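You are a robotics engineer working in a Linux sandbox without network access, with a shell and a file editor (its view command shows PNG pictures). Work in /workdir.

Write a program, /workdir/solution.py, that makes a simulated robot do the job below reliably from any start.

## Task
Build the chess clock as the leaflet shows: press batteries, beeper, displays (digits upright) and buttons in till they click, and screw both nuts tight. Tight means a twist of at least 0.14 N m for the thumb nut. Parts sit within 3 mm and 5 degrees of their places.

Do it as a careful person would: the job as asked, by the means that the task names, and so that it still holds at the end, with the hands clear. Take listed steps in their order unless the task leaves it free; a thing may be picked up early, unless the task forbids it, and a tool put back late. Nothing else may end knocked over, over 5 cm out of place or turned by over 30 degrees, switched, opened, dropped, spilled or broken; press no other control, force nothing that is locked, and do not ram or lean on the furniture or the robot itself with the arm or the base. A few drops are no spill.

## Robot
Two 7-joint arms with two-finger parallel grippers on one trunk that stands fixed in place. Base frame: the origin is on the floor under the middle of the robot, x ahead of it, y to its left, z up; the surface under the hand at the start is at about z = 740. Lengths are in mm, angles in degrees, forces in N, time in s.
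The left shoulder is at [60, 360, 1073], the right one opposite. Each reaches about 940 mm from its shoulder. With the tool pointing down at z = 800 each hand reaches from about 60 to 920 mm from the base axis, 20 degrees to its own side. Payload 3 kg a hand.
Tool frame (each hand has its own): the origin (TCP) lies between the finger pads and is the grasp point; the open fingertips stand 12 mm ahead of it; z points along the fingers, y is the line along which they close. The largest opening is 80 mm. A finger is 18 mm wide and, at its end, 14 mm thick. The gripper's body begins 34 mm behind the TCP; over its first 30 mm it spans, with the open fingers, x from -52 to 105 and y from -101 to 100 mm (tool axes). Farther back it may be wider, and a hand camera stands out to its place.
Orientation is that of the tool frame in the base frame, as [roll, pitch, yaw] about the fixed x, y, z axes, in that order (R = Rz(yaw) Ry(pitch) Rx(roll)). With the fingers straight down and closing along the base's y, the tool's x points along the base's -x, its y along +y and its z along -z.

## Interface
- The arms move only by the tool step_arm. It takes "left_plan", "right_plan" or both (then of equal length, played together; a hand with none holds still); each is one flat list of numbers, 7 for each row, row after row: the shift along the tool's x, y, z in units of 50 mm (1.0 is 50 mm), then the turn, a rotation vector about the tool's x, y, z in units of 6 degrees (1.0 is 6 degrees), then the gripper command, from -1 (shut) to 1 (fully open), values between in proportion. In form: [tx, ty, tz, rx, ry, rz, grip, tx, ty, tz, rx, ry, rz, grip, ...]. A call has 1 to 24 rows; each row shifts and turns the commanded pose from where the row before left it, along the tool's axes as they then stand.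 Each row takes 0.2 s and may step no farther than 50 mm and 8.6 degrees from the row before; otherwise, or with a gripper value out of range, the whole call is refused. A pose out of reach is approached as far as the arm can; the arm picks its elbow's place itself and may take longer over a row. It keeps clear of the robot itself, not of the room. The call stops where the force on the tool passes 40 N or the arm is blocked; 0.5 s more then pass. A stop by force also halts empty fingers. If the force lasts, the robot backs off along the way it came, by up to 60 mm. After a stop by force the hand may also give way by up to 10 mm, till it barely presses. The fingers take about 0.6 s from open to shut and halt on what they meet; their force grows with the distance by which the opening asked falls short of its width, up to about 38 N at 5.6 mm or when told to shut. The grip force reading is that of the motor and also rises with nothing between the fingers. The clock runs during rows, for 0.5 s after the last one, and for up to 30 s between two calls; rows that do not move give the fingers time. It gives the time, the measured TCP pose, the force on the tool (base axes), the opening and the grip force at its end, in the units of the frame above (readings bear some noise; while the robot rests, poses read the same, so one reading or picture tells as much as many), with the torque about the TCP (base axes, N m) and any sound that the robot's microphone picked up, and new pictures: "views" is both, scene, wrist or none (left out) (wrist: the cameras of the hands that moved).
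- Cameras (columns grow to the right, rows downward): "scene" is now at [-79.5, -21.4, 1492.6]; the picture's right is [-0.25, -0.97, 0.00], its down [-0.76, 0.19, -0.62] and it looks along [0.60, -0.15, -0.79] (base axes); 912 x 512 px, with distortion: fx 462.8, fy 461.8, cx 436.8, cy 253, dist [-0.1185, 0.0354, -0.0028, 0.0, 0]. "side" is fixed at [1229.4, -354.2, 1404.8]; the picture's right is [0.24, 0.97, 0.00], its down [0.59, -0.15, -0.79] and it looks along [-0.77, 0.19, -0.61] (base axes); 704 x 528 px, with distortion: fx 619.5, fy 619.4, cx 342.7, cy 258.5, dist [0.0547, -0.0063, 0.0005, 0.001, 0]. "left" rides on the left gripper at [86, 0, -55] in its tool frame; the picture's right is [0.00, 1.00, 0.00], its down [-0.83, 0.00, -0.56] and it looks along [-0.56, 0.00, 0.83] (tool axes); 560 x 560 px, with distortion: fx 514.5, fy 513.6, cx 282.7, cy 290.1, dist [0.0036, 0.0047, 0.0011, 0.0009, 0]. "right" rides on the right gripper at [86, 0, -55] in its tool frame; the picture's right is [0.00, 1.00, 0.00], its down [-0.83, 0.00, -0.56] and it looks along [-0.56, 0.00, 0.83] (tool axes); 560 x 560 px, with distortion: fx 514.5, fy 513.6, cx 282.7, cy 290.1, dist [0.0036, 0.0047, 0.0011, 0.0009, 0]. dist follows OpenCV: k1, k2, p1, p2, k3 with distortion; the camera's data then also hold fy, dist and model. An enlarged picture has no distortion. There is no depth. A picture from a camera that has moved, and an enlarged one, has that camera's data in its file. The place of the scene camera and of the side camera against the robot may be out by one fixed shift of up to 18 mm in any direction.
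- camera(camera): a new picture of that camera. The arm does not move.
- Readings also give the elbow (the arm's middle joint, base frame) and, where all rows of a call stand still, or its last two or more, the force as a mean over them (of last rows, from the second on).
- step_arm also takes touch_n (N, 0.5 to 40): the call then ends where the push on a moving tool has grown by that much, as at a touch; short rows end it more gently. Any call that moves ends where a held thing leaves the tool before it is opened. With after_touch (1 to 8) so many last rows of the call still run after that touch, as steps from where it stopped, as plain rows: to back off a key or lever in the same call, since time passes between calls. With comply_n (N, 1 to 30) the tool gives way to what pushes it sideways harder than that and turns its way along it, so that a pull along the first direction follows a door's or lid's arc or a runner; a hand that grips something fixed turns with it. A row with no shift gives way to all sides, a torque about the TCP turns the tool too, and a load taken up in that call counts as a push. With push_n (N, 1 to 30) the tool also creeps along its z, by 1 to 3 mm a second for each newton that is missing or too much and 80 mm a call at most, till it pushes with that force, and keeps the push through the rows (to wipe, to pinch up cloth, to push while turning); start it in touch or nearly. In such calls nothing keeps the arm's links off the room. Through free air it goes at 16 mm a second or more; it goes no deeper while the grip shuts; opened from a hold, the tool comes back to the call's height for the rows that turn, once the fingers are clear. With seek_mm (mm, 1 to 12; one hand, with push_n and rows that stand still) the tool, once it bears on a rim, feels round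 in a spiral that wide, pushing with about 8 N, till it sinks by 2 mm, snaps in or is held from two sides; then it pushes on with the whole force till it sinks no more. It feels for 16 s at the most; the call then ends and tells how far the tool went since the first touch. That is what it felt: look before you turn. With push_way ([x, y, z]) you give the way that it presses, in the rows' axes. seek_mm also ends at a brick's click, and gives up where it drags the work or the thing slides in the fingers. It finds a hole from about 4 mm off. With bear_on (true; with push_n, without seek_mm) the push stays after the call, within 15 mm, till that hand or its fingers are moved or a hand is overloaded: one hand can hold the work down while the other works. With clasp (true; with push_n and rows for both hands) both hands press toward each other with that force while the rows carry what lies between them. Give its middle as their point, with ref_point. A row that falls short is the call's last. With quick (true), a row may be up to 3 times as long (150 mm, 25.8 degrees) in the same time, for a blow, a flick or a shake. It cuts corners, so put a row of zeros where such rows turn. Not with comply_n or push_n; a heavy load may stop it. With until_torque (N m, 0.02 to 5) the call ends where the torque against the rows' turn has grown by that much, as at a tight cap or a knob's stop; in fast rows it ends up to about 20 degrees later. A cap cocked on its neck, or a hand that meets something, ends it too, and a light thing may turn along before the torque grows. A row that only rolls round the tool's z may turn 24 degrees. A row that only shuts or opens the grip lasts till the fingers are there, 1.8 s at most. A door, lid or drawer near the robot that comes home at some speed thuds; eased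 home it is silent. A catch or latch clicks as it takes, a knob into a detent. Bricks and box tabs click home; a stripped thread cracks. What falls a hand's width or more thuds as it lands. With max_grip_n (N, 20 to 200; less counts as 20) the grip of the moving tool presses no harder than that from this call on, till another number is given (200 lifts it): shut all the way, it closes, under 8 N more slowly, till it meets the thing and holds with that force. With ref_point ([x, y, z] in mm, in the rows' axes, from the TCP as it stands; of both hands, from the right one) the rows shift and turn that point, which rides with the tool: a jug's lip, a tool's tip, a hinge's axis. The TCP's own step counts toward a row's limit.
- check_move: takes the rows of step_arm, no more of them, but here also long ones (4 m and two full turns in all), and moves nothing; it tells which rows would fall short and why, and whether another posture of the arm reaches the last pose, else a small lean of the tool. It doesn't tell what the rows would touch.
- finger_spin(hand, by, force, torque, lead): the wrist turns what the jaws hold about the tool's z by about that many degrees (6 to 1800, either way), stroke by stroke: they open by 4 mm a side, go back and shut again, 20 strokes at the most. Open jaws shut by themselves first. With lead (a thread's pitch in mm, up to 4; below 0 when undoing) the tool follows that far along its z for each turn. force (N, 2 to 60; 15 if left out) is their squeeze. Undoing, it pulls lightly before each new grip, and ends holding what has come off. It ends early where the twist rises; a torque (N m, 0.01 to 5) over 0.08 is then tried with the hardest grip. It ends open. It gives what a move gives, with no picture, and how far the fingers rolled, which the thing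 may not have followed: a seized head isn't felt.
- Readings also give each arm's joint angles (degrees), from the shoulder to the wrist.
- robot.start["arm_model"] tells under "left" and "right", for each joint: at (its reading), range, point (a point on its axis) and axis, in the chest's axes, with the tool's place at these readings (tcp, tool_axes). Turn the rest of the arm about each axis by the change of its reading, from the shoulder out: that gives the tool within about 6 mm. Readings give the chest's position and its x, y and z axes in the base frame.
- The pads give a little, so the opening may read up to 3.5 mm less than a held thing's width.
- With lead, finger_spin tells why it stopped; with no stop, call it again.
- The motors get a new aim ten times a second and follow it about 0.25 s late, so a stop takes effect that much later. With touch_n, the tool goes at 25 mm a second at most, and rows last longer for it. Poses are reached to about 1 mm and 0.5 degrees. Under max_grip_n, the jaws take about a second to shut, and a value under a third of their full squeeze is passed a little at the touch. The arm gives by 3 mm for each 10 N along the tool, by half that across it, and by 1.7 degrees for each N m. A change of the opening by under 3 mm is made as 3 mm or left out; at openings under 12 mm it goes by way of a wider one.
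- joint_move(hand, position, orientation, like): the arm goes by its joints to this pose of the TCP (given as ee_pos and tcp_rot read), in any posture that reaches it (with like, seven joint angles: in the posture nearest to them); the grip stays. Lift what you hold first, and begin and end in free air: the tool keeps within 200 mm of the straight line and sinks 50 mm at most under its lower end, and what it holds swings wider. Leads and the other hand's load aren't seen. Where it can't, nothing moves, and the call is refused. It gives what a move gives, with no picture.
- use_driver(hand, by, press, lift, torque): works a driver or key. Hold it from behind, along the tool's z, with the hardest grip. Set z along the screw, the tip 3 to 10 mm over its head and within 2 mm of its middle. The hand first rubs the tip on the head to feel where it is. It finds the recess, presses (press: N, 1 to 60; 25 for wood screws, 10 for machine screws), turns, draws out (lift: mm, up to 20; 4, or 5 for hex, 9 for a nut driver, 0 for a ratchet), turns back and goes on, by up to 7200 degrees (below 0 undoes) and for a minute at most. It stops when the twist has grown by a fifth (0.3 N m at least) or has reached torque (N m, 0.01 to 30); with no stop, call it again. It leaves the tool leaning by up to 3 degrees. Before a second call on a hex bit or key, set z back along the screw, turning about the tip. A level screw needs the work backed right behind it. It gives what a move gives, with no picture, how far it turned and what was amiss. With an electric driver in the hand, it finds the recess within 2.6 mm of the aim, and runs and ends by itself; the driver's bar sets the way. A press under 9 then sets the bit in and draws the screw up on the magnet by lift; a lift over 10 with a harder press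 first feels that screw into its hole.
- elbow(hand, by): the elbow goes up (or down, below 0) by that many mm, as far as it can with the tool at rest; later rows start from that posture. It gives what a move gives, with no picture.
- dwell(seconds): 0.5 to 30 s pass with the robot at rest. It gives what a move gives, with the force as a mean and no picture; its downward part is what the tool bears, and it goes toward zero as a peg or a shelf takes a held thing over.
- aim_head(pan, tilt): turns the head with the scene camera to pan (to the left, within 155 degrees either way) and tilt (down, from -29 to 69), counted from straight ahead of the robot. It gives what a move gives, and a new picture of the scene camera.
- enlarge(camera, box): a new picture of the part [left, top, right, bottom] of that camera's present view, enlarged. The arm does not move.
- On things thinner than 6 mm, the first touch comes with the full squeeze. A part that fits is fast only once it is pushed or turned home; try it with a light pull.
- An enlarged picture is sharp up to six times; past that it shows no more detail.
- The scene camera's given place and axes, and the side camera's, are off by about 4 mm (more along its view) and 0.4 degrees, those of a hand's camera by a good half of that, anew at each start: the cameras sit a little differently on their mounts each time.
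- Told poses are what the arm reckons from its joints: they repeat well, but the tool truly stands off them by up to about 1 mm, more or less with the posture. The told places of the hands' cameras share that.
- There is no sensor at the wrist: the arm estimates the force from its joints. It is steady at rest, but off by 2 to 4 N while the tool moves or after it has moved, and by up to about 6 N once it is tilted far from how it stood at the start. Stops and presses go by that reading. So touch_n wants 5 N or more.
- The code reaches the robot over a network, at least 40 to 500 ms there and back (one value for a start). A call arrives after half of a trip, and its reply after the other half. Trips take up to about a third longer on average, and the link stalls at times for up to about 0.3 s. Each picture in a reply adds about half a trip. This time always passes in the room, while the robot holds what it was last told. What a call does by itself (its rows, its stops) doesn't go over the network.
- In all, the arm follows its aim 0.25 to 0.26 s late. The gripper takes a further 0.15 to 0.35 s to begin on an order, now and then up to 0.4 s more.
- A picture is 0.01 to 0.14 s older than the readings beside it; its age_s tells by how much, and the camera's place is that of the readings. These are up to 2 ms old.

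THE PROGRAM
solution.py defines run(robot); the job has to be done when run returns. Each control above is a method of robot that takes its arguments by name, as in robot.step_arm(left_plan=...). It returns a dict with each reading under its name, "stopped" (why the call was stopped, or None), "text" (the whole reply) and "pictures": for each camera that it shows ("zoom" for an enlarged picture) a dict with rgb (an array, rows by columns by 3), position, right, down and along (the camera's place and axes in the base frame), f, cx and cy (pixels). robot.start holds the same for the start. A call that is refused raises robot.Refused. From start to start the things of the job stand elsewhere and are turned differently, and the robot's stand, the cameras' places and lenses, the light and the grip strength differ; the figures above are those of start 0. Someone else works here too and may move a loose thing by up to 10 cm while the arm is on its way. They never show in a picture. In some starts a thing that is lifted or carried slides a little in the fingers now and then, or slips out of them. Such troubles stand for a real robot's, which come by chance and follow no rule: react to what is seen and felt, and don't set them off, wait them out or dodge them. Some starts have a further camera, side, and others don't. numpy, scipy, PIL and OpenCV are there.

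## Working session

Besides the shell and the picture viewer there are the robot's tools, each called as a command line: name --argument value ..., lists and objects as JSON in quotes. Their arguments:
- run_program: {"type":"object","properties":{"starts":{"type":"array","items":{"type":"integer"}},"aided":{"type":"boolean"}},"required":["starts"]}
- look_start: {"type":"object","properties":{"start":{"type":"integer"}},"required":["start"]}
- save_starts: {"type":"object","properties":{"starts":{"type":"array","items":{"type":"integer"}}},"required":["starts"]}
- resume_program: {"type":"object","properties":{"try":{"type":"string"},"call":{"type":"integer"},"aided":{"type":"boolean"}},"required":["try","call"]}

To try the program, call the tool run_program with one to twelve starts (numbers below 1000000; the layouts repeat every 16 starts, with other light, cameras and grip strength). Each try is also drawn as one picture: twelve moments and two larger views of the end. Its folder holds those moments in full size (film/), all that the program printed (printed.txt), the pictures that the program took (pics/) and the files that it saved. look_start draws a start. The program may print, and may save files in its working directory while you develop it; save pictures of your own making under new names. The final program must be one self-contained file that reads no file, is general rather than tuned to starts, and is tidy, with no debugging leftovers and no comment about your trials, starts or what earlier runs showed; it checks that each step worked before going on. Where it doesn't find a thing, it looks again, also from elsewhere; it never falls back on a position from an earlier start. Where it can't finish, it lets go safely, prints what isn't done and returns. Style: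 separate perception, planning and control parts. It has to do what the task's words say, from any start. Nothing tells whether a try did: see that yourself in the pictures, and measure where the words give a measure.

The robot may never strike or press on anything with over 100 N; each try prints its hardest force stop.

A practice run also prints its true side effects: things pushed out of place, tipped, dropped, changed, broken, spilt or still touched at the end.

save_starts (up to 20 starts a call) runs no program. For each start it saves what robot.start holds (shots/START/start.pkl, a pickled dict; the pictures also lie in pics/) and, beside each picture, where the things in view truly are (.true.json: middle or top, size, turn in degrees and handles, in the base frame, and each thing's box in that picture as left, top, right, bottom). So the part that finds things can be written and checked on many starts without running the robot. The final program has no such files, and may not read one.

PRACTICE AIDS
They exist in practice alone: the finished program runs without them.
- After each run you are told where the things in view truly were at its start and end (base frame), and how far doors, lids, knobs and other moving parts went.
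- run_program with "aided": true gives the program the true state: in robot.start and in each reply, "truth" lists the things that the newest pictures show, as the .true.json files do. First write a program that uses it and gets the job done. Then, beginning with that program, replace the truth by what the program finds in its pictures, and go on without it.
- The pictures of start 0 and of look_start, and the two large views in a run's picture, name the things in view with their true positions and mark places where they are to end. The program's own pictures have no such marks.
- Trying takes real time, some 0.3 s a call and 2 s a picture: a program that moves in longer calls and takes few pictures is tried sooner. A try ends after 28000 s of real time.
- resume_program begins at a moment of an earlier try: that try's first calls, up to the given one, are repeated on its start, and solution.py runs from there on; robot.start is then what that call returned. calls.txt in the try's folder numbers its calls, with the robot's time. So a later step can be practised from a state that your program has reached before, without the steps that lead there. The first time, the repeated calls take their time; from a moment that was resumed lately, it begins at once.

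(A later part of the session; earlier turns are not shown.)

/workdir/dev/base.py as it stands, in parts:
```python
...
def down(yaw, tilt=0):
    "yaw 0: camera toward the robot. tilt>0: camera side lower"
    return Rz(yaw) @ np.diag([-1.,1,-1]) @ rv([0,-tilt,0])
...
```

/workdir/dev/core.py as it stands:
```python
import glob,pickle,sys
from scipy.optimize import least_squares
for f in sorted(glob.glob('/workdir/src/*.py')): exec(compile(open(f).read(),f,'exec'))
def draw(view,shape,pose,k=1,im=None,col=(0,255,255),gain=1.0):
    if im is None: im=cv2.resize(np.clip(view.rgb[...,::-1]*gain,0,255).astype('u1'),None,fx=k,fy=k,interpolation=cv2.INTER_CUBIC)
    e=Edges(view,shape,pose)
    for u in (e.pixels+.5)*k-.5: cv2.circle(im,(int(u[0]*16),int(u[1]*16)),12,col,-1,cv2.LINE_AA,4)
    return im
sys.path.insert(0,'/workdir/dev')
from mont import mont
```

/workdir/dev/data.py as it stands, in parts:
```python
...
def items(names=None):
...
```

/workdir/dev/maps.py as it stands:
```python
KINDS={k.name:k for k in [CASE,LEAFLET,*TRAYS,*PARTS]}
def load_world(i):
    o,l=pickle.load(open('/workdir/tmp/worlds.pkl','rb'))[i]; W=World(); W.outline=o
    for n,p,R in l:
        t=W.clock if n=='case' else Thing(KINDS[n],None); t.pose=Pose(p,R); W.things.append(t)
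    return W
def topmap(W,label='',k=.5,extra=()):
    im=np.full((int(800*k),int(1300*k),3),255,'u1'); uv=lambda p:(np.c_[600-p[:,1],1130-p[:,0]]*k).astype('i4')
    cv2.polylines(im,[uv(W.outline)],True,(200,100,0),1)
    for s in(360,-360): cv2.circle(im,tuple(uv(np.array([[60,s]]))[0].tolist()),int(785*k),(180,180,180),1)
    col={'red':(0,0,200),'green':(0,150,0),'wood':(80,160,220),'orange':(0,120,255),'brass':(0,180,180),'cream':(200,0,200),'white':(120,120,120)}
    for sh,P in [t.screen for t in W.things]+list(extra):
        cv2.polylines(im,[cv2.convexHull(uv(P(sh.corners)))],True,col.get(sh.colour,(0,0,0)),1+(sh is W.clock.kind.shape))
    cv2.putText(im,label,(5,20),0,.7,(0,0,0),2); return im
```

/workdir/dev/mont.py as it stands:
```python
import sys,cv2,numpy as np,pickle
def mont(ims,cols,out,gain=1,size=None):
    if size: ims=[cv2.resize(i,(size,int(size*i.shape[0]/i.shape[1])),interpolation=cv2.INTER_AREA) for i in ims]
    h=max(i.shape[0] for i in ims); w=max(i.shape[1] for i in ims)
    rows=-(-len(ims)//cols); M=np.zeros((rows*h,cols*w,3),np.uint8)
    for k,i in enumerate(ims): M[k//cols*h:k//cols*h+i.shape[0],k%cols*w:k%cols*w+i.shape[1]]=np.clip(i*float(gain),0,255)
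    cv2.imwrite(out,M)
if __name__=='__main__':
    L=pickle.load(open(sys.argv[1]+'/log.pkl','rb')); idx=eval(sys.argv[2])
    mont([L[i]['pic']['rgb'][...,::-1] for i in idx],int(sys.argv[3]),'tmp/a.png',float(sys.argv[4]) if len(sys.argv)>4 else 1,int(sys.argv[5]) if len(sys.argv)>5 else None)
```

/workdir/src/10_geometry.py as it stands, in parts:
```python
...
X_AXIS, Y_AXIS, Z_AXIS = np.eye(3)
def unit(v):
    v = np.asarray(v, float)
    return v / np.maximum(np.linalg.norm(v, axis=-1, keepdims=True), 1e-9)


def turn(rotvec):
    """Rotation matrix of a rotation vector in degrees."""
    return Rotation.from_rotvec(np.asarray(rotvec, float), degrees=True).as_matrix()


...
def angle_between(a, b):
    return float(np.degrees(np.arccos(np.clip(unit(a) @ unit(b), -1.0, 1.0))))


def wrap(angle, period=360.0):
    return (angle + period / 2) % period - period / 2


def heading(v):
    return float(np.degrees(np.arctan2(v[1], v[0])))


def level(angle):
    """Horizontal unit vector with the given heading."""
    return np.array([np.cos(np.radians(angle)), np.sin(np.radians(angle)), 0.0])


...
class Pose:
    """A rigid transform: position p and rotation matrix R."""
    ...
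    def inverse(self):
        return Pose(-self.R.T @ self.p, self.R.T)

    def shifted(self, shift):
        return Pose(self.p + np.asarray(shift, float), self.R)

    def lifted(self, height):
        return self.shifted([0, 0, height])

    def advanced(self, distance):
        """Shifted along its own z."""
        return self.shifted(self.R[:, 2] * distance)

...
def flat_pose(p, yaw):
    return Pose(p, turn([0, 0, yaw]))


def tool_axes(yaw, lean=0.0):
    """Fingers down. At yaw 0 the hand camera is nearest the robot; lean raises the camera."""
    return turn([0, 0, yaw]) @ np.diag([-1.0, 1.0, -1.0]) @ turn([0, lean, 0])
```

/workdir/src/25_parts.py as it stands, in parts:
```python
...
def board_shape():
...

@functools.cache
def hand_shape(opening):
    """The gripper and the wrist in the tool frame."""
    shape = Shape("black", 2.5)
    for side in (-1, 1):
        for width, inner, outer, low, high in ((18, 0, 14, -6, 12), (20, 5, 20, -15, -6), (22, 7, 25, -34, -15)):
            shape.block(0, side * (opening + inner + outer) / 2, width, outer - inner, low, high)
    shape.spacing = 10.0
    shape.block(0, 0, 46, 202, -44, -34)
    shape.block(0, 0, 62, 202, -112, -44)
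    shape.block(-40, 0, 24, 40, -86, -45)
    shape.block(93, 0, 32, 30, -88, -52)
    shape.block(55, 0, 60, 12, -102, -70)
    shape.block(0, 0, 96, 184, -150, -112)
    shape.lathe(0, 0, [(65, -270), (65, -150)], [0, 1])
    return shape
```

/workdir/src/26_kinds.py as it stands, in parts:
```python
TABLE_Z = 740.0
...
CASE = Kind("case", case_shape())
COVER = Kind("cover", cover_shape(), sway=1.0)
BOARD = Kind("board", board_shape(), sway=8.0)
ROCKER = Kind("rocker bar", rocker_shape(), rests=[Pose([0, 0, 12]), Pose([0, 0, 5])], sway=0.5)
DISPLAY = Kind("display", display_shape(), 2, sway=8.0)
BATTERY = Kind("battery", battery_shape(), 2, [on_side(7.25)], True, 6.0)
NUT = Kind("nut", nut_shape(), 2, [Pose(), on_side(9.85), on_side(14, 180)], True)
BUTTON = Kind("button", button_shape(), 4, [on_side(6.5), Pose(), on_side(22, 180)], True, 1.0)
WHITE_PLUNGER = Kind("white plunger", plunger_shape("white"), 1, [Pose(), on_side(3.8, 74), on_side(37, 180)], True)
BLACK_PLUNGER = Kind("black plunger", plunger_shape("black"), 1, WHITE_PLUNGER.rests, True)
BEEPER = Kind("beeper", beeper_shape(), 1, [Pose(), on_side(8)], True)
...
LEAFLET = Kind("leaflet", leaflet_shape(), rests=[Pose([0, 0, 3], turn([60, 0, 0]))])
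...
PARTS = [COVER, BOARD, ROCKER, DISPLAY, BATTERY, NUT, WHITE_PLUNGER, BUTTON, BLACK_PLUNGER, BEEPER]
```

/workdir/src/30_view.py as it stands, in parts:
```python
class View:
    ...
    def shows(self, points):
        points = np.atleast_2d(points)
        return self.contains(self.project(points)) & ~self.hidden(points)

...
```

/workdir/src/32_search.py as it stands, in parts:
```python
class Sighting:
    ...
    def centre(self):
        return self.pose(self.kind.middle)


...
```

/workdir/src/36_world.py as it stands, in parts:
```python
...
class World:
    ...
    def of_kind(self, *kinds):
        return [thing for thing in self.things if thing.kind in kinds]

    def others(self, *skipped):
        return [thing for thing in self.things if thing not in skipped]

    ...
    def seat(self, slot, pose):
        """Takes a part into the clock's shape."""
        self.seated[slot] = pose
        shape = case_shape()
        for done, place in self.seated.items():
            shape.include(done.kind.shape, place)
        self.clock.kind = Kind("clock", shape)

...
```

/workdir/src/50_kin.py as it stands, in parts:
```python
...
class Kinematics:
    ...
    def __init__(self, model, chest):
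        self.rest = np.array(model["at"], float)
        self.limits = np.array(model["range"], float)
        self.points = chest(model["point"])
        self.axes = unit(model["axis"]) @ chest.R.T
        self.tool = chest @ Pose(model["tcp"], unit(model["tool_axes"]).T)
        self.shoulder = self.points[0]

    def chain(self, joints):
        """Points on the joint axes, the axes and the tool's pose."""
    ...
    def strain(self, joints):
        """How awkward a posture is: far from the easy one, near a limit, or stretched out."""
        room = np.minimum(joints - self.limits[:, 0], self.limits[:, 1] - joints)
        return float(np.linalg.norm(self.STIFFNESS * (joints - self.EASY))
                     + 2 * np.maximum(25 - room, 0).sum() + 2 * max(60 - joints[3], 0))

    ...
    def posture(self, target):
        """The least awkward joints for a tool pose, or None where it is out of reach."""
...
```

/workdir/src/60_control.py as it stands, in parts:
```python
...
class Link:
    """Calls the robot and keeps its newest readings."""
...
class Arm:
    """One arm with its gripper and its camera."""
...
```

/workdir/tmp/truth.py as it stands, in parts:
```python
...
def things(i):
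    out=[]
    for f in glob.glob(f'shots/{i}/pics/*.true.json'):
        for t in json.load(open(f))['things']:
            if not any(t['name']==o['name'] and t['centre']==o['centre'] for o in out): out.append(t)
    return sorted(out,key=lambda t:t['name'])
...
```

View /workdir/tmp/a.png

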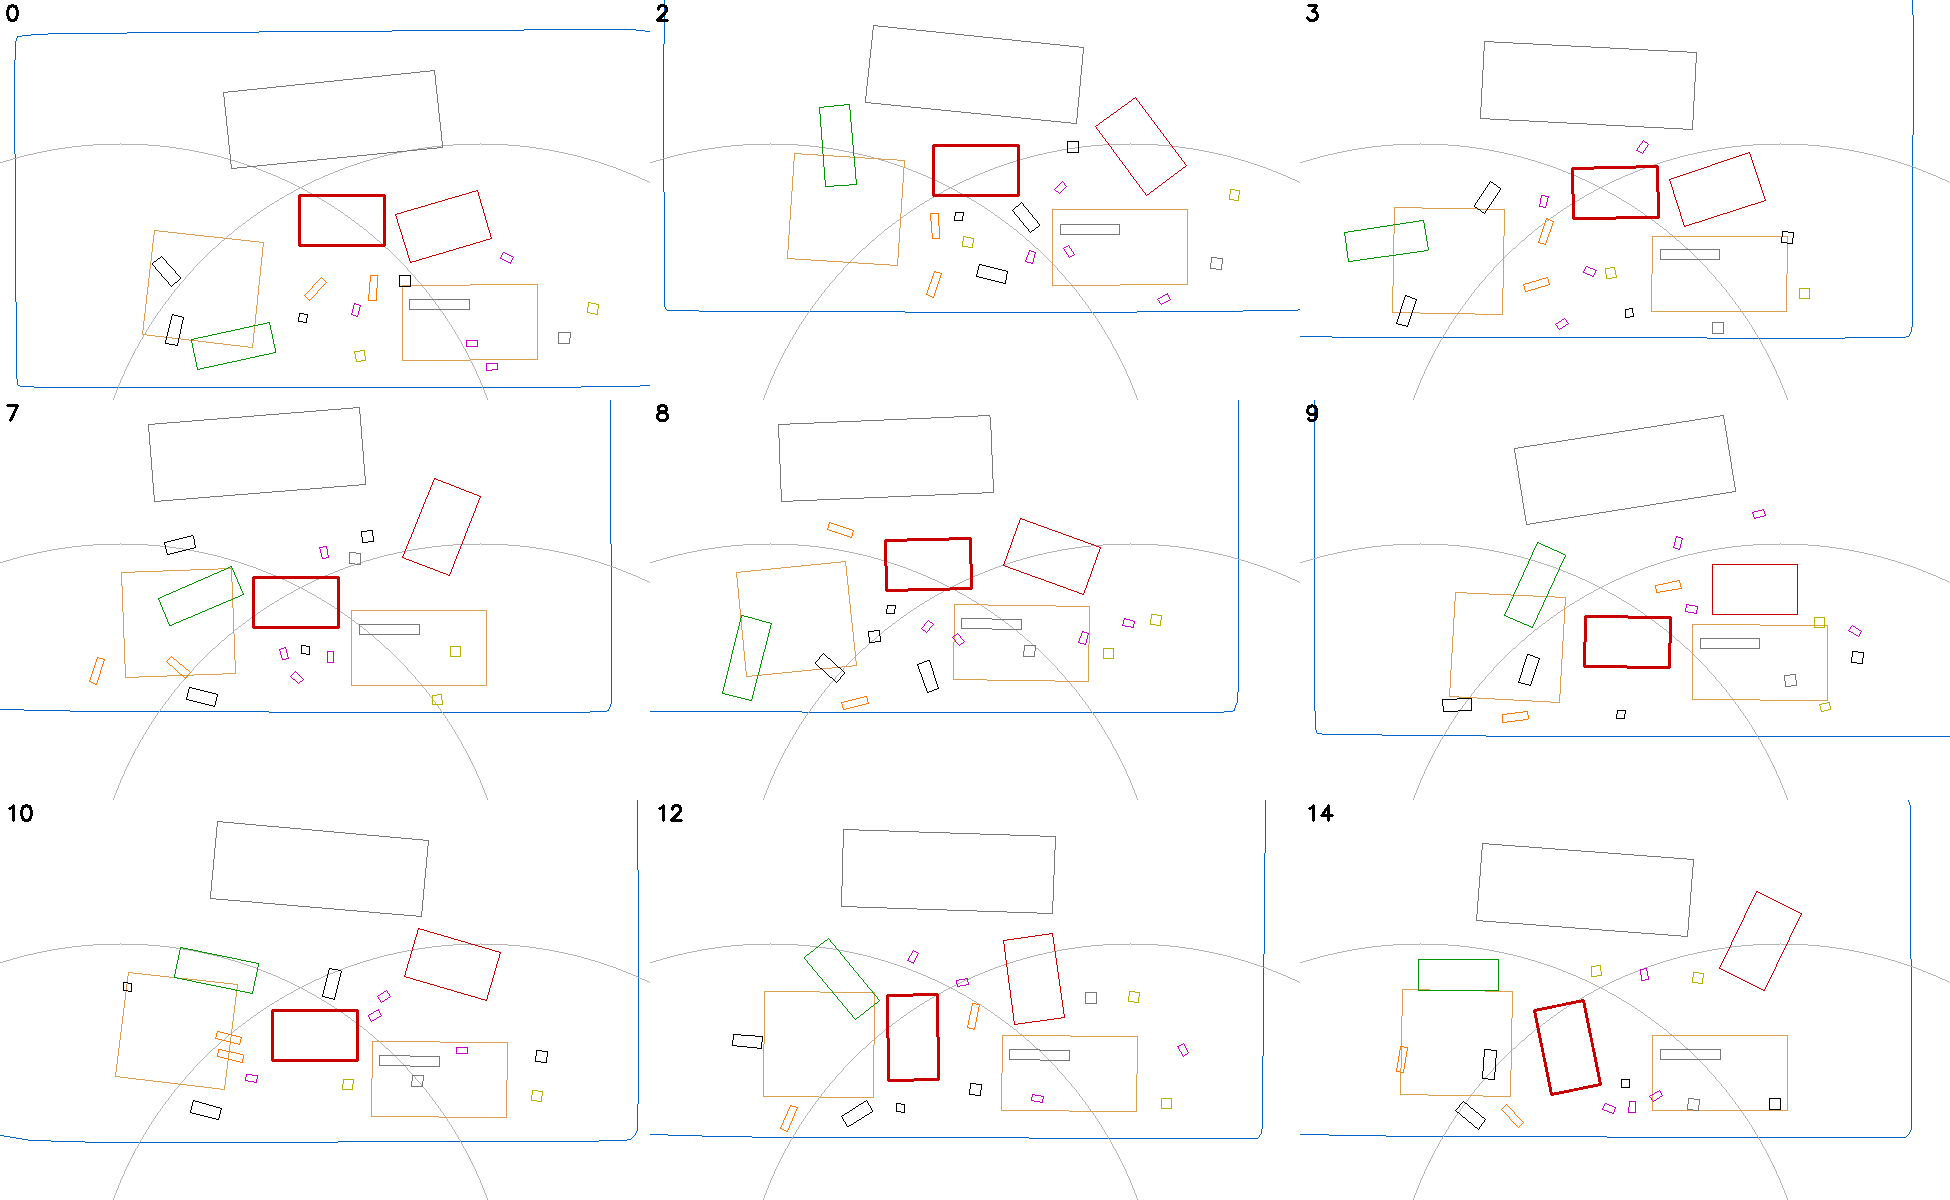

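```bash
cd /workdir && cat > src/27_slots.py <<'E'
class Slot:
    """A part's place in the case's frame."""

    def __init__(self, name, kind, place, entry, base, rot=None):
        self.name, self.kind, self.pose = name, kind, Pose(place, rot)
        self.entry = entry                  # how far above its place it first meets a guide
        self.base = base                    # the kind of part that bears those guides

    @property
    def variants(self):
        """The poses in this place that come to the same."""
        upright = self.kind.round and self.pose.tilt < 1
        step = 15 if upright else 180 if self.kind in (BATTERY, ROCKER) else 360
        return [Pose(self.pose.p, turn([0, 0, yaw]) @ self.pose.R) for yaw in range(0, 360, step)]


SIDES = (("left", -1), ("right", 1))
SLOTS = [
    Slot("beeper", BEEPER, [0, -14, 6], 4, CASE),
    *(Slot(f"{name} battery", BATTERY, [side * 40, -14, 14], 14, CASE, turn([0, 90, 0])) for name, side in SIDES),
    Slot("board", BOARD, [0, -14, 23], 26, CASE),
    *(Slot(f"{name} display", DISPLAY, [side * 42, -2, 25], 4, BOARD) for name, side in SIDES),
    *(Slot(f"button {number}", BUTTON, [x, -32, 25], 7, BOARD) for number, x in enumerate((-39, -13, 13, 39), 1)),
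    Slot("rocker bar", ROCKER, [0, 34, 29.8], 10, CASE),
    Slot("cover", COVER, [0, 0, 26], 23, BOARD),
    *(Slot(f"{name} nut", NUT, [side * 73, -32, 41], 8, COVER) for name, side in SIDES),
    Slot("white plunger", WHITE_PLUNGER, [-50, 34, 35], 19, COVER),
    Slot("black plunger", BLACK_PLUNGER, [50, 34, 35], 19, COVER),
]


E
cat > src/52_grasps.py <<'E'
class Grasp:
    """The tool's pose in a part's frame, the part's width between the pads, and a cost."""

    def __init__(self, pose, width, cost=0.0):
        self.pose, self.width, self.cost = pose, width, cost


def pinches(site, inward, across, width, depths, cost=0.0):
    """Grasps that close along across, with the fingertips at each depth inward of the site."""
    grasps = []
    for (rank, depth), lean, sign in itertools.product(enumerate(depths), (0, -12, 12, -24, 24), (1, -1)):
        axes = np.c_[np.cross(sign * across, inward), sign * across, inward] @ turn([0, lean, 0])
        reach = (depth - 9 * abs(np.sin(np.radians(lean)))) / np.cos(np.radians(lean))
        if reach > 2:
            pose = Pose(site, axes).advanced(reach - FINGERTIP)
            grasps.append(Grasp(pose, width, cost + 1.5 * rank + abs(lean) / 6))
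    return grasps


def from_above(x, y, z, across, width, depths, cost=0.0):
    return pinches([x, y, z], -Z_AXIS, across, width, depths, cost)


def from_end(z, inward, width, depths):
    """Along a round part's axis."""
    return [grasp for angle in range(0, 180, 15)
            for grasp in pinches([0, 0, z], inward * Z_AXIS, level(angle), width, depths)]


def from_side(z, width, depths, cost=0.0):
    """On the flanks of a round part that lies with its x down."""
    return pinches([0, 0, z], X_AXIS, Y_AXIS, width, depths, cost)


def by_ends(z, length, depths):
    """On the two ends of a round part that lies with its x down."""
    return [grasp for y in (0, -4, 4)
            for grasp in pinches([0, y, z], X_AXIS, Z_AXIS, length, depths, 2 + abs(y) / 2)]


def plunger_grasps():
    return from_end(37, -1, 22, [11]) + from_end(0, 1, 8, [14]) + from_side(12, 8, [4, 2.5])


GRASPS = {
    CASE: [*(grasp for side in (-1, 1) for grasp in from_above(0, side * 48.5, 26, Y_AXIS, 3, [13], 1 + side)),
           *from_above(0, 34, 34, Y_AXIS, 20.5, [12], 3),
           *(grasp for side in (-1, 1) for grasp in from_above(side * 83.5, -10, 26, X_AXIS, 3, [13], 6))],
    BEEPER: from_end(15, -1, 16, [9.5, 7.5]) + from_end(0, 1, 16, [6]) + from_side(-2.5, 16, [6]),
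    BATTERY: [*(grasp for z in (0, -10, 10) for grasp in from_side(z, 14.5, [4, 5.5, 2.5], abs(z) / 3)),
              *by_ends(0, 50, [5.5, 3])],
    BOARD: from_above(0, 12, 14, X_AXIS, 16, [8]) + from_above(0, 12, 14, Y_AXIS, 24, [9], 0.5),
    DISPLAY: [*(grasp for x in (0, -12, 12) for grasp in from_above(x, 0, 14, Y_AXIS, 23.8, [6.2, 10], abs(x) / 3)),
              *from_above(0, 0, 14, X_AXIS, 57.8, [10, 7])],
    BUTTON: [*from_end(22, -1, 13, [7.3]), *from_end(0, 1, 13, [10]), *from_side(2.5, 13, [5, 3]),
             *from_side(11, 13, [5, 3], 1), *by_ends(11, 22, [5.5, 3])],
    ROCKER: [grasp for x in (-20, 20) for grasp in from_above(x, 0, 5, Y_AXIS, 9.5, [7])],
    COVER: [*(grasp for x in (0, -25, 25) for grasp in from_above(x, 34, 28, Y_AXIS, 24, [11], abs(x) / 10)),
            *from_above(0, -2, 15, X_AXIS, 23.6, [11], 2)],
    NUT: [*from_end(14, -1, 19.7, [7.5, 5]), *from_end(0, 1, 19.7, [7.5]), *from_side(-1.5, 19.7, [6]),
          *from_side(9, 19.7, [6], 1), *by_ends(7, 14, [6])],
    WHITE_PLUNGER: plunger_grasps(),
    BLACK_PLUNGER: plunger_grasps(),
}


def rolled(kind, pose, down, ahead):
    """The same pose of a round part, with its x down where it lies and ahead where it stands."""
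    if not kind.round:
        return pose
    towards = down if abs(pose.R[:, 2] @ down) < 0.7 else ahead
    return Pose(pose.p, pose.R @ turn([0, 0, heading(towards @ pose.R)]))


class Load:
    """A thing between the pads, with its pose in the tool frame."""

    def __init__(self, thing, pose, width):
        self.thing, self.kind, self.width = thing, thing.kind, width
        self.pose = rolled(thing.kind, pose, Z_AXIS, X_AXIS)

    def tool_for(self, pose):
        """The tool's pose that puts the thing at that pose."""
        return pose @ self.pose.inverse()


E
cat > src/54_planner.py <<'E'
FAR_APART = 12.0


def gap_between(one, other):
    """The distance between two (shape, pose) pairs, up to FAR_APART; below zero where they overlap."""
    gap = FAR_APART
    for (shape, pose), (solid, solid_pose) in ((one, other), (other, one)):
        points = (solid_pose.inverse() @ pose)(shape.probes)
        low, high = solid.bounds
        points = points[((points > low - gap) & (points < high + gap)).all(1)]
        if len(points):
            gap = min(gap, solid.distance(points).min())
    return gap


def crowding(gap):
    return np.inf if gap < 0.4 else max(12 / (gap + 0.6) - 1, 0)


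class Choice:
    """An option of the planner, with its cost."""

    def __init__(self, cost, **details):
        self.cost = cost
        vars(self).update(details)


def cheapest(choices):
    return min((choice for choice in choices if choice and choice.cost < np.inf),
               key=lambda choice: choice.cost, default=None)


class Planner:
    """Chooses grasps and poses by clearance and reach; it holds for the world as it now is."""

    DETOUR = 20.0                           # the cost of having to set a part down on the way

    def __init__(self, world, arms, lenient=False):
        self.world, self.arms, self.lenient = world, arms, lenient
        self.placements = {}

    def other(self, arm):
        return next(other for other in self.arms if other is not arm)

    def crowding_of(self, body, skipped=()):
        """The cost of a (shape, pose) pair's nearness to the table and to what lies on it."""
        shape, pose = body
        points = pose(shape.probes)
        if points[:, 2].min() < TABLE_Z + 0.6:
            return np.inf
        cost, low, high = 0.0, points.min(0) - 30, points.max(0) + 30
        for thing in self.world.others(*skipped):
            outline = thing.outline
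            if (outline.max(0) > low).all() and (outline.min(0) < high).all():
                doubt = 0.0 if self.lenient and thing.kind is not LEAFLET else thing.doubt
                gap = gap_between(body, (thing.kind.shape, thing.pose.lifted(-doubt)))
                cost += crowding(gap if gap == FAR_APART else gap - doubt)
        return min(cost, 60.0) if self.lenient else cost

    def stance(self, arm, tool, opening, skipped=()):
        """The cost of having the hand at that pose."""
        cost = self.crowding_of((hand_shape(opening), tool), skipped)
        return cost + arm.kinematics.effort(tool) if cost < np.inf else cost

    def placement(self, arm, load, slot):
        """The best pose in the case's frame in which the arm can put its load into the slot."""
        key = arm.name, slot.name, tuple(np.round(np.r_[load.pose.p, load.pose.R.ravel()], 2) + 0.0)
        if key not in self.placements:
            clock, options = self.world.clock, []
            for pose in slot.variants:
                tool = load.tool_for(pose)
                if angle_between(tool.R[:, 2], -Z_AXIS) < (4 if slot.kind is NUT else 30):
                    cost = crowding(gap_between((hand_shape(load.width + 3), tool), (clock.kind.shape, Pose())))
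                    if cost < np.inf:
                        cost += self.stance(arm, clock.pose @ tool, load.width + 3, [clock, load.thing])
                    options.append(Choice(cost, pose=pose))
            self.placements[key] = cheapest(options)
        return self.placements[key]

    def taking(self, load):
        """The grasp by which the other hand can take a round part from its upper end."""
        axis, options = load.pose.R[:, 2], []
        if not load.kind.round or load.kind is BATTERY or axis[0] > 0.3 or axis[2] < -0.3:
            return None
        for grasp in GRASPS[load.kind]:
            tool = load.pose @ grasp.pose
            if grasp.pose.R[2, 2] < -0.999 and tool.R[1, 1] < -0.99:
                gap = gap_between((hand_shape(load.width), Pose()), (hand_shape(grasp.width), tool))
                options.append(Choice(grasp.cost + crowding(gap - 0.8), grasp=grasp, tool=tool))
        return cheapest(options)

    def meeting(self, giver):
        """Where the giver is to hold out its load."""
        taking = self.taking(giver.load)
        lean = -angle_between(taking.tool.R[:, 2], Z_AXIS) / 2
        options = []
        for x, height in itertools.product((560, 500, 620), (130, 170)):
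            tool = Pose([x, 0, TABLE_Z + height], tool_axes(-90 * giver.side, lean))
            options.append(Choice(height / 40 + self.stance(giver, tool, 30)
                                  + self.stance(self.other(giver), tool @ taking.tool, 30)
                                  + self.stance(self.other(giver), (tool @ taking.tool).advanced(-80), 30), tool=tool))
        return cheapest(options)

    def onward(self, arm, load, slot):
        """The cost of getting a load from the hand into the slot."""
        direct = self.placement(arm, load, slot)
        if direct:
            return min(direct.cost, self.DETOUR)
        taking = self.taking(load)
        if taking:
            taken = Load(load.thing, taking.grasp.pose.inverse(), taking.grasp.width)
            placement = self.placement(self.other(arm), taken, slot)
            return min(taking.cost + (placement.cost if placement else np.inf), self.DETOUR)
        return self.DETOUR + 5

    def pick(self, thing, slot=None, arms=None):
        """The best arm, grasp and opening for a thing that is bound for the slot, if for any."""
        best = None
        pose = rolled(thing.kind, thing.pose, -Z_AXIS, X_AXIS)
        for grasp in sorted(GRASPS[thing.kind], key=lambda grasp: grasp.cost):
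            if best and grasp.cost + 2 > best.cost:
                break
            tool = pose @ grasp.pose
            if angle_between(tool.R[:, 2], -Z_AXIS) > 36:
                continue
            opened = cheapest(Choice(extra + self.crowding_of((hand_shape(grasp.width + spare), tool), [thing]),
                                     opening=grasp.width + spare) for spare, extra in ((8, 0), (4.5, 2)))
            for arm in (arms or self.arms) if opened else ():
                cost = grasp.cost + opened.cost + arm.kinematics.effort(tool)
                if cost < (best.cost if best else np.inf):
                    load = Load(thing, grasp.pose.inverse(), grasp.width)
                    cost += self.onward(arm, load, slot) if slot else 0
                    best = cheapest([best, Choice(cost, thing=thing, arm=arm, grasp=grasp, opening=opened.opening)])
        return best

    def overhead(self, arm, pose):
        """The pose, raised over all that lies about and drawn back from the leaflet."""
        points = pose(hand_shape(80).probes)
        if arm.load:
            points = np.vstack([points, (pose @ arm.load.pose)(arm.load.kind.shape.corners)])
        skyline = max((thing.outline[:, 2].max() for thing in self.world.things if thing.kind is not LEAFLET),
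                      default=TABLE_Z + 150)
        pose = pose.lifted(max(max(skyline, TABLE_Z + 50) + 20 - points[:, 2].min(), 0))
        for leaflet in self.world.of_kind(LEAFLET):
            normal = leaflet.pose.R[:, 2]
            ahead = (pose.p - leaflet.pose.p) @ normal
            pose = pose.shifted(unit(normal * [1, 1, 0]) * max(125 - ahead, 0) / np.linalg.norm(normal[:2]))
        return pose

    def route(self, arm, goal, joints):
        """Poses that lead over everything to the goal, turning the way that the joints allow."""
        start, end = self.overhead(arm, arm.aim), self.overhead(arm, goal)
        count = int(np.abs(joints - arm.joints).max() / 30) + 1
        between = [Pose(start.towards(end, share).p, arm.kinematics.chain(arm.joints + (joints - arm.joints) * share)[2].R)
                   for share in np.arange(1, count) / count]
        return [arm.aim.lifted(start.p[2] - arm.aim.p[2]), start, *(self.overhead(arm, pose) for pose in between),
                end, goal.lifted(end.p[2] - goal.p[2]), goal]

    def lookout(self, arm, tool, backs, opening=40):
        """A free pose some way back from the tool's pose, at the first of these distances that will do."""
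        for back in backs:
            if self.stance(arm, tool.advanced(-back), opening) < 25:
                return tool.advanced(-back)
        return None

    def clock_lookout(self, arm, tool, point):
        """A pose near the tool's from which the camera sees much of the clock past the load."""
        clock, options = self.world.clock, []
        points = clock.pose(clock.kind.shape.points[::3])
        weights = np.exp(-np.linalg.norm(points - point, axis=1) / 80)
        for back, x, y in itertools.product((90, 130), (0, -45, -90), (0, -60, 60)):
            pose = (tool @ Pose([x, y, 0])).lifted(back)
            seen = weights @ arm.preview(pose).shows(points) / weights.sum()
            options.append(Choice(np.linalg.norm(pose.p - tool.p) / 60 - 10 * seen, pose=pose))
        for option in sorted(options, key=lambda option: option.cost):
            if self.stance(arm, option.pose, 40) < 25:
                return option.pose
        return None


class FloorPlan:
    """The table from above, as a grid, for finding room on it."""

    PITCH, ORIGIN, SIZE = 5.0, np.array([300.0, -750.0]), (130, 300)

    def __init__(self, world, arms):
        self.world = world
        self.places = self.ORIGIN + self.PITCH * np.stack(np.indices(self.SIZE), -1)
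        self.shoulders = {arm.name: arm.kinematics.shoulder[:2] for arm in arms}

    def covered(self, outlines):
        mask = np.zeros(self.SIZE, np.uint8)
        for outline in outlines:
            cells = np.round((outline[:, :2] - self.ORIGIN) / self.PITCH).astype(np.int32)
            cv2.fillConvexPoly(mask, cv2.convexHull(np.ascontiguousarray(cells[:, ::-1])), 1)
        return mask

    def room(self, outlines, footprint):
        """For each place, the gap that a footprint there leaves to the outlines and the table's edge."""
        free = self.covered([self.world.outline]) & (1 - self.covered(outlines))
        distance = cv2.distanceTransform(free, cv2.DIST_L2, 5) * self.PITCH
        kernel = self.covered([footprint[:, :2] + self.ORIGIN + 22 * self.PITCH])[:45, :45]
        kernel[22, 22] = 1
        return cv2.erode(distance, kernel)

    def stretch(self, names, points):
        """For each place, how far points that go with it lie beyond the easy reach of these arms."""
        spans = [np.linalg.norm(self.places + point[:2] - self.shoulders[name], axis=-1)
                 for name in names for point in points]
        return np.max([np.maximum(span - 745, 400 - span) for span in spans], axis=0).clip(0)

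    def best_places(self, costs, poses, count):
        """The cheapest few poses, given a map of costs for each pose about the origin."""
        costs = np.array(costs)[:, ::2, ::2]
        order = np.unravel_index(np.argsort(costs, axis=None)[:count], costs.shape)
        return [poses[index].shifted([*self.places[2 * row, 2 * column], TABLE_Z])
                for index, row, column in zip(*order) if costs[index, row, column] < np.inf]

    def spots(self, arm, thing, rest, kept_free=()):
        """Good poses in which the arm might set a thing down, the best first."""
        outlines = [other.outline for other in self.world.others(thing)] + list(kept_free)
        poses, costs = [], []
        for yaw in range(0, 360, 30):
            poses.append(flat_pose([0, 0, 0], yaw) @ rest)
            room = self.room(outlines, poses[-1](thing.kind.shape.corners))
            costs.append(np.where(room < 10, np.inf, np.maximum(40 - room, 0)) + abs(wrap(yaw - 90, 180)) / 20
                         + self.stretch([arm.name], np.zeros((1, 3))) + self.stretch(self.shoulders, np.zeros((1, 3))) / 30
                         + np.linalg.norm(self.places - thing.pose.p[:2], axis=-1) / 100)
        return self.best_places(costs, poses, 400)

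    def site(self):
        """Where the case had best stand: within reach of both arms, with little to clear away."""
        clock = self.world.clock
        small = [thing for thing in self.world.of_kind(*PARTS) if thing.kind.span < 100]
        fixed = [thing.outline for thing in self.world.others(clock, *small)]
        poses, costs = [], []
        for change in range(-90, 91, 15):
            poses.append(flat_pose([0, 0, 0], clock.pose.yaw + change))
            footprint = poses[-1](CASE.shape.corners)
            room = self.room(fixed, footprint)
            cost = np.where(room < 10, np.inf, np.maximum(20 - room, 0)) + abs(change) / 15
            cost += self.stretch(self.shoulders, poses[-1]([slot.pose.p for slot in SLOTS]))
            cost += np.linalg.norm(self.places - clock.pose.p[:2], axis=-1) / 50
            costs.append(cost + sum(8 * (self.room([thing.outline], footprint) < 15) for thing in small))
        return self.best_places(costs, poses, 1)


E
python3 - <<'E'
import re
p='/workdir/src/50_kin.py'; s=open(p).read()
s=s.replace("""        self.shoulder = self.points[0]
""","""        self.shoulder = self.points[0]
        self.efforts = {}
""")
s=s.rstrip('\n')+'''

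    def effort(self, target):
        """The cost of reaching a tool pose; endless where it is out of reach."""
        key = tuple(np.round(np.r_[target.p / 4, target.R[:, 1:].ravel() * 20]).astype(int))
        if key not in self.efforts:
            joints = self.posture(target)
            self.efforts[key] = np.inf if joints is None else self.strain(joints) / 10
        return self.efforts[key]


'''
open(p,'w').write(s)
p='/workdir/src/25_parts.py'; s=open(p).read()
s=s.replace('''@functools.cache
def hand_shape''','''FINGERTIP = 12.0


@functools.cache
def hand_shape''').replace("((18, 0, 14, -6, 12),","((18, 0, 14, -6, FINGERTIP),")
open(p,'w').write(s)
E
cat > tmp/t15.py <<'E'
exec(open('/workdir/dev/core.py').read()); exec(open('/workdir/dev/maps.py').read())
import time
class R: start=pickle.load(open('/workdir/shots/0/start.pkl','rb'))
link=Link(R); arms=[Arm(link,h) for h in('left','right')]; ims=[]
for i in [int(a) for a in sys.argv[1:]] or (16,18,19,23,24,25,26,28,30):
    W=load_world(i); t0=time.time(); F=FloorPlan(W,arms); site=F.site()[0]
    ims.append(topmap(W,str(i%16),extra=[(board_shape(),site@Pose([0,y,0])) for y in(-20,20)]))
    for t in W.things: t.doubt=15 if t.kind is LEAFLET else .5
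    c=Planner(W,arms).pick(W.clock); out=f'{i%16} site {site} {time.time()-t0:.1f}s case:'+(f'{c.arm.name[0]}{c.cost:.0f}' if c else 'NONE')+'\n   '
    W.clock.pose=site
    for t in W.of_kind(*PARTS):
        if t.kind.span<100 and gap_between(t.screen,W.clock.screen)<10: W.things.remove(t); out+=f' [{t.kind.name}]'
    t0=time.time()
    for slot in SLOTS:
        P=Planner(W,arms); c=cheapest(P.pick(t,slot) for t in W.of_kind(slot.kind))
        if c: out+=f' {slot.kind.name[:3]}:{c.arm.name[0]}{c.cost:.0f}/{c.grasp.cost:.0f}'; W.things.remove(c.thing)
        elif W.of_kind(slot.kind): out+=f' {slot.name}:NONE'
        W.seat(slot,slot.pose)
    print(out,f'{time.time()-t0:.0f}s')
mont(ims,3,'/workdir/tmp/a.png')
E
python3 tmp/t15.py
```

```text
0 site at [610. -30. 740.], turned 89.8, tilted 0.0 0.7s case:r1
    [battery] bee:r5/2 bat:r9/0 boa:r4/0 dis:l7/2 dis:l22/8 but:r6/0 but:l8/0 but:r13/2 but:r34/2 roc:r7/0 cov:r3/0 nut:r2/0 nut:l3/0 whi:r3/0 bla:r2/0 5s
2 site at [570. -50. 740.], turned -90.1, tilted 0.0 0.7s case:r1
    [display] [battery] bee:r5/2 bat:l4/0 boa:l9/2 dis:r11/4 but:r6/0 but:r11/2 but:r29/2 but:r32/4 roc:r7/0 cov:r8/0 nut:r3/0 nut:r4/0 whi:r2/0 bla:r4/0 6s
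3 site at [620.   0. 740.], turned -88.9, tilted 0.0 0.7s case:l1
    [nut] [button] bee:r5/2 bat:l4/0 bat:l28/2 boa:l3/0 dis:l8/4 dis:l13/2 but:l6/0 but:l8/0 but:r17/2 roc:r7/0 cov:r3/0 nut:r3/0 whi:r3/0 bla:r2/0 4s
7 site at [650.   0. 740.], turned -90.1, tilted 0.0 0.7s case:l1
    [button] [button] [beeper] bat:l3/0 bat:l6/0 boa:l4/0 dis:l7/2 dis:l10/2 but:r11/2 button 2:NONE button 3:NONE button 4:NONE roc:r7/0 cov:r9/4 nut:r3/0 nut:r3/0 whi:r5/2 bla:r7/4 4s
8 site at [570.  90. 740.], turned -89.1, tilted 0.0 0.7s case:l1
    [display] [battery] bee:l5/2 bat:l33/4 boa:l7/2 dis:l10/2 but:r5/0 but:l8/0 but:r11/2 but:r18/2 roc:r7/0 cov:r7/2 nut:r3/0 nut:r2/0 whi:r3/0 bla:l2/0 5s
9 site at [610. -30. 740.], turned 89.0, tilted 0.0 0.7s case:r1
    bee:r5/2 bat:r4/0 bat:l5/0 boa:l7/0 dis:l10/2 dis:l29/0 but:r9/2 but:r11/0 but:r12/0 but:r37/6 roc:r7/0 cov:r4/0 nut:r8/2 nut:r27/1 whi:r2/0 bla:r2/0 5s
10 site at [630. -10. 740.], turned -75.0, tilted 0.0 0.7s case:l1
    bee:l5/2 bat:l11/0 bat:l37/5 boa:l4/0 dis:l7/2 dis:r7/2 but:r6/0 but:r8/0 but:r11/0 but:r31/4 roc:r7/0 cov:r4/0 nut:r3/0 nut:r2/0 whi:r2/0 bla:r2/0 6s
12 site at [620.  30. 740.], turned 0.3, tilted 0.0 0.7s case:l1
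    bee:l5/2 bat:l4/0 bat:r29/2 boa:l10/0 dis:l7/2 dis:l8/4 but:r7/0 but:r11/2 but:r13/0 but:l30/3 roc:r7/0 cov:r3/0 nut:r2/0 nut:r3/0 whi:r2/0 bla:l2/0 5s
14 site at [580.  80. 740.], turned 11.4, tilted 0.0 0.7s case:r1
    bee:r5/2 bat:l4/0 bat:l11/0 boa:l4/0 dis:l7/2 dis:l7/2 but:r6/0 but:l8/0 but:l12/2 but:r28/2 roc:r7/0 cov:r6/2 nut:r3/0 nut:l29/2 whi:r3/0 bla:r3/0 6s
```

```bash
cd /workdir && cat > tmp/t16.py <<'E'
exec(open('/workdir/dev/core.py').read()); exec(open('/workdir/dev/maps.py').read())
class R: start=pickle.load(open('/workdir/shots/0/start.pkl','rb'))
link=Link(R); arms=[Arm(link,h) for h in('left','right')]
def why(i,kind,xy,slot):
    W=load_world(i); W.clock.pose=FloorPlan(W,arms).site()[0]
    for t in W.things: t.doubt=15 if t.kind is LEAFLET else .5
    for s in SLOTS[:slot]: W.seat(s,s.pose)
    t=min(W.of_kind(kind),key=lambda t:np.linalg.norm(t.centre[:2]-xy)); P=Planner(W,arms); print(i,kind.name,t.centre.round(1),t.pose.R[:,2].round(2))
    pose=rolled(t.kind,t.pose,-Z_AXIS,X_AXIS); n=0
    for g in sorted(GRASPS[kind],key=lambda g:g.cost):
        T=pose@g.pose
        if angle_between(T.R[:,2],-Z_AXIS)>36: continue
        e=min(a.kinematics.effort(T) for a in arms)
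        if e==np.inf: continue
        G={o.kind.name[:5]:round(float(gap_between((hand_shape(g.width+4.5),T),o.screen)),1) for o in W.others(t)}
        print('  c%.1f w%.0f'%(g.cost,g.width),g.pose.p.round(0),'yaw%.0f'%heading(-T.R[:,0]),'eff%.1f'%e,'z%.1f'%(T(hand_shape(20).probes)[:,2].min()-740),{k:v for k,v in G.items() if v<12},'on%.0f'%min(P.onward(a,Load(t,g.pose.inverse(),g.width),SLOTS[slot]) for a in arms)); n+=1
        if n>=6: break
why(23,BUTTON,[825,-49],7); why(16,BUTTON,[443,-345],7);why(16,BUTTON,[397,-384],7); why(25,DISPLAY,[519,284],4); why(16,DISPLAY,[586,266],4); why(30,BUTTON,[537,-112],7); why(26,BATTERY,[613,137],1)
E
python3 tmp/t16.py
```

```text
23 button [825.2 -48.3 746.4] [ 0.98  0.22 -0.01]
  c2.0 w13 [-9.  0.  1.] yaw13 eff3.2 z1.5 {'white': 7.7} on7
  c2.0 w13 [-9.  0.  1.] yaw-167 eff3.5 z1.5 {'white': 7.7} on25
  c3.0 w13 [-9.  0.  9.] yaw13 eff5.0 z1.5 {'white': 6.7} on25
  c3.0 w13 [-9.  0.  9.] yaw-167 eff5.3 z1.5 {'white': 6.7} on25
16 button [ 442.9 -344.   754.5] [-0.  1.  0.]
  c0.0 w13 [-7.  0.  2.] yaw90 eff2.8 z9.5 {'long ': 1.9} on7
  c0.0 w13 [-7.  0.  2.] yaw-90 eff3.3 z9.5 {'long ': 1.9} on25
  c1.0 w13 [-7.  0. 11.] yaw90 eff2.8 z9.5 {'long ': 2.0} on25
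  c1.0 w13 [-7.  0. 11.] yaw-90 eff3.3 z9.5 {'long ': 2.0} on25
  c1.5 w13 [-9.  0.  2.] yaw90 eff2.8 z11.5 {'long ': 3.9} on7
  c1.5 w13 [-9.  0.  2.] yaw-90 eff3.3 z11.5 {'long ': 3.9} on25
16 button [ 396.4 -383.6  746.5] [ 0.06 -1.   -0.  ]
  c0.0 w13 [-7.  0.  2.] yaw-87 eff4.8 z1.5 {'long ': -5.7} on7
  c0.0 w13 [-7.  0.  2.] yaw93 eff4.5 z1.5 {'long ': -5.7} on25
  c1.0 w13 [-7.  0. 11.] yaw-87 eff4.8 z1.4 {'long ': -5.2} on25
  c1.0 w13 [-7.  0. 11.] yaw93 eff4.4 z1.4 {'long ': -5.2} on25
  c1.5 w13 [-9.  0.  2.] yaw-87 eff4.9 z3.5 {'long ': -4.0} on7
  c1.5 w13 [-9.  0.  2.] yaw93 eff4.5 z3.5 {'long ': -4.0} on25
25 display [520.  285.4 745.9] [ 0.04 -0.    1.  ]
  c0.0 w24 [ 0.  0. 20.] yaw-88 eff1.0 z5.6 {'squar': -2.8} on6
  c0.0 w24 [ 0.  0. 20.] yaw92 eff2.9 z5.6 {'squar': -2.8} on7
  c0.0 w58 [ 0.  0. 16.] yaw-178 eff1.5 z2.4 {'squar': 2.8} on25
  c0.0 w58 [ 0.  0. 16.] yaw2 eff1.1 z2.4 {'squar': 2.8} on25
  c1.5 w24 [ 0.  0. 16.] yaw-88 eff1.0 z1.8 {'squar': -2.1} on25
  c1.5 w24 [ 0.  0. 16.] yaw92 eff2.9 z1.8 {'squar': -3.6} on25
16 display [587.5 267.6 754.1] [ 0.15 -0.03  0.99]
  c0.0 w24 [ 0.  0. 20.] yaw41 eff1.1 z11.0 {'squar': -4.4} on6
  c0.0 w24 [ 0.  0. 20.] yaw-139 eff1.0 z11.0 {'squar': -4.4} on7
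  c0.0 w58 [ 0.  0. 16.] yaw-50 eff0.5 z7.6 {'squar': -2.0} on25
  c0.0 w58 [ 0.  0. 16.] yaw130 eff6.7 z7.6 {'squar': -2.0} on25
  c1.5 w24 [ 0.  0. 16.] yaw41 eff1.1 z7.2 {'squar': -5.7} on25
  c1.5 w24 [ 0.  0. 16.] yaw-139 eff1.0 z7.2 {'squar': -5.7} on25
30 button [ 538.4 -112.8  754.5] [ 0.53 -0.84 -0.  ]
  c0.0 w13 [-7.  0.  2.] yaw-58 eff1.3 z9.5 {'long ': 1.0} on7
  c0.0 w13 [-7.  0.  2.] yaw122 eff1.1 z9.5 {'long ': 1.0} on25
  c1.0 w13 [-7.  0. 11.] yaw-58 eff1.3 z9.5 {'long ': 1.1} on25
  c1.0 w13 [-7.  0. 11.] yaw122 eff1.1 z9.5 {'long ': 1.1} on25
  c1.5 w13 [-9.  0.  2.] yaw-58 eff1.3 z11.5 {'long ': 3.0} on7
  c1.5 w13 [-9.  0.  2.] yaw122 eff1.1 z11.5 {'long ': 3.0} on25
26 battery [618.5 138.9 747.8] [0.21 0.96 0.17]
  c0.0 w14 [-8.  0.  0.] yaw77 eff1.4 z2.3 {'squar': -3.7, 'clock': 4.4, 'batte': -1.3} on3
  c0.0 w14 [-8.  0.  0.] yaw-103 eff0.9 z2.3 {'squar': -3.7, 'batte': -0.9} on3
  c1.5 w14 [-6.  0.  0.] yaw77 eff1.4 z0.9 {'squar': -5.2, 'clock': 3.2, 'batte': -1.8} on4
  c1.5 w14 [-6.  0.  0.] yaw-103 eff0.9 z0.9 {'squar': -5.2, 'batte': -2.2} on4
  c2.0 w14 [-10.   0.  -2.] yaw77 eff1.6 z2.4 {'squar': -1.6, 'clock': 1.3, 'batte': -1.5} on3
  c2.0 w14 [-10.   0.   2.] yaw-103 eff0.9 z5.2 {'squar': -2.7, 'batte': 1.4} on3
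```

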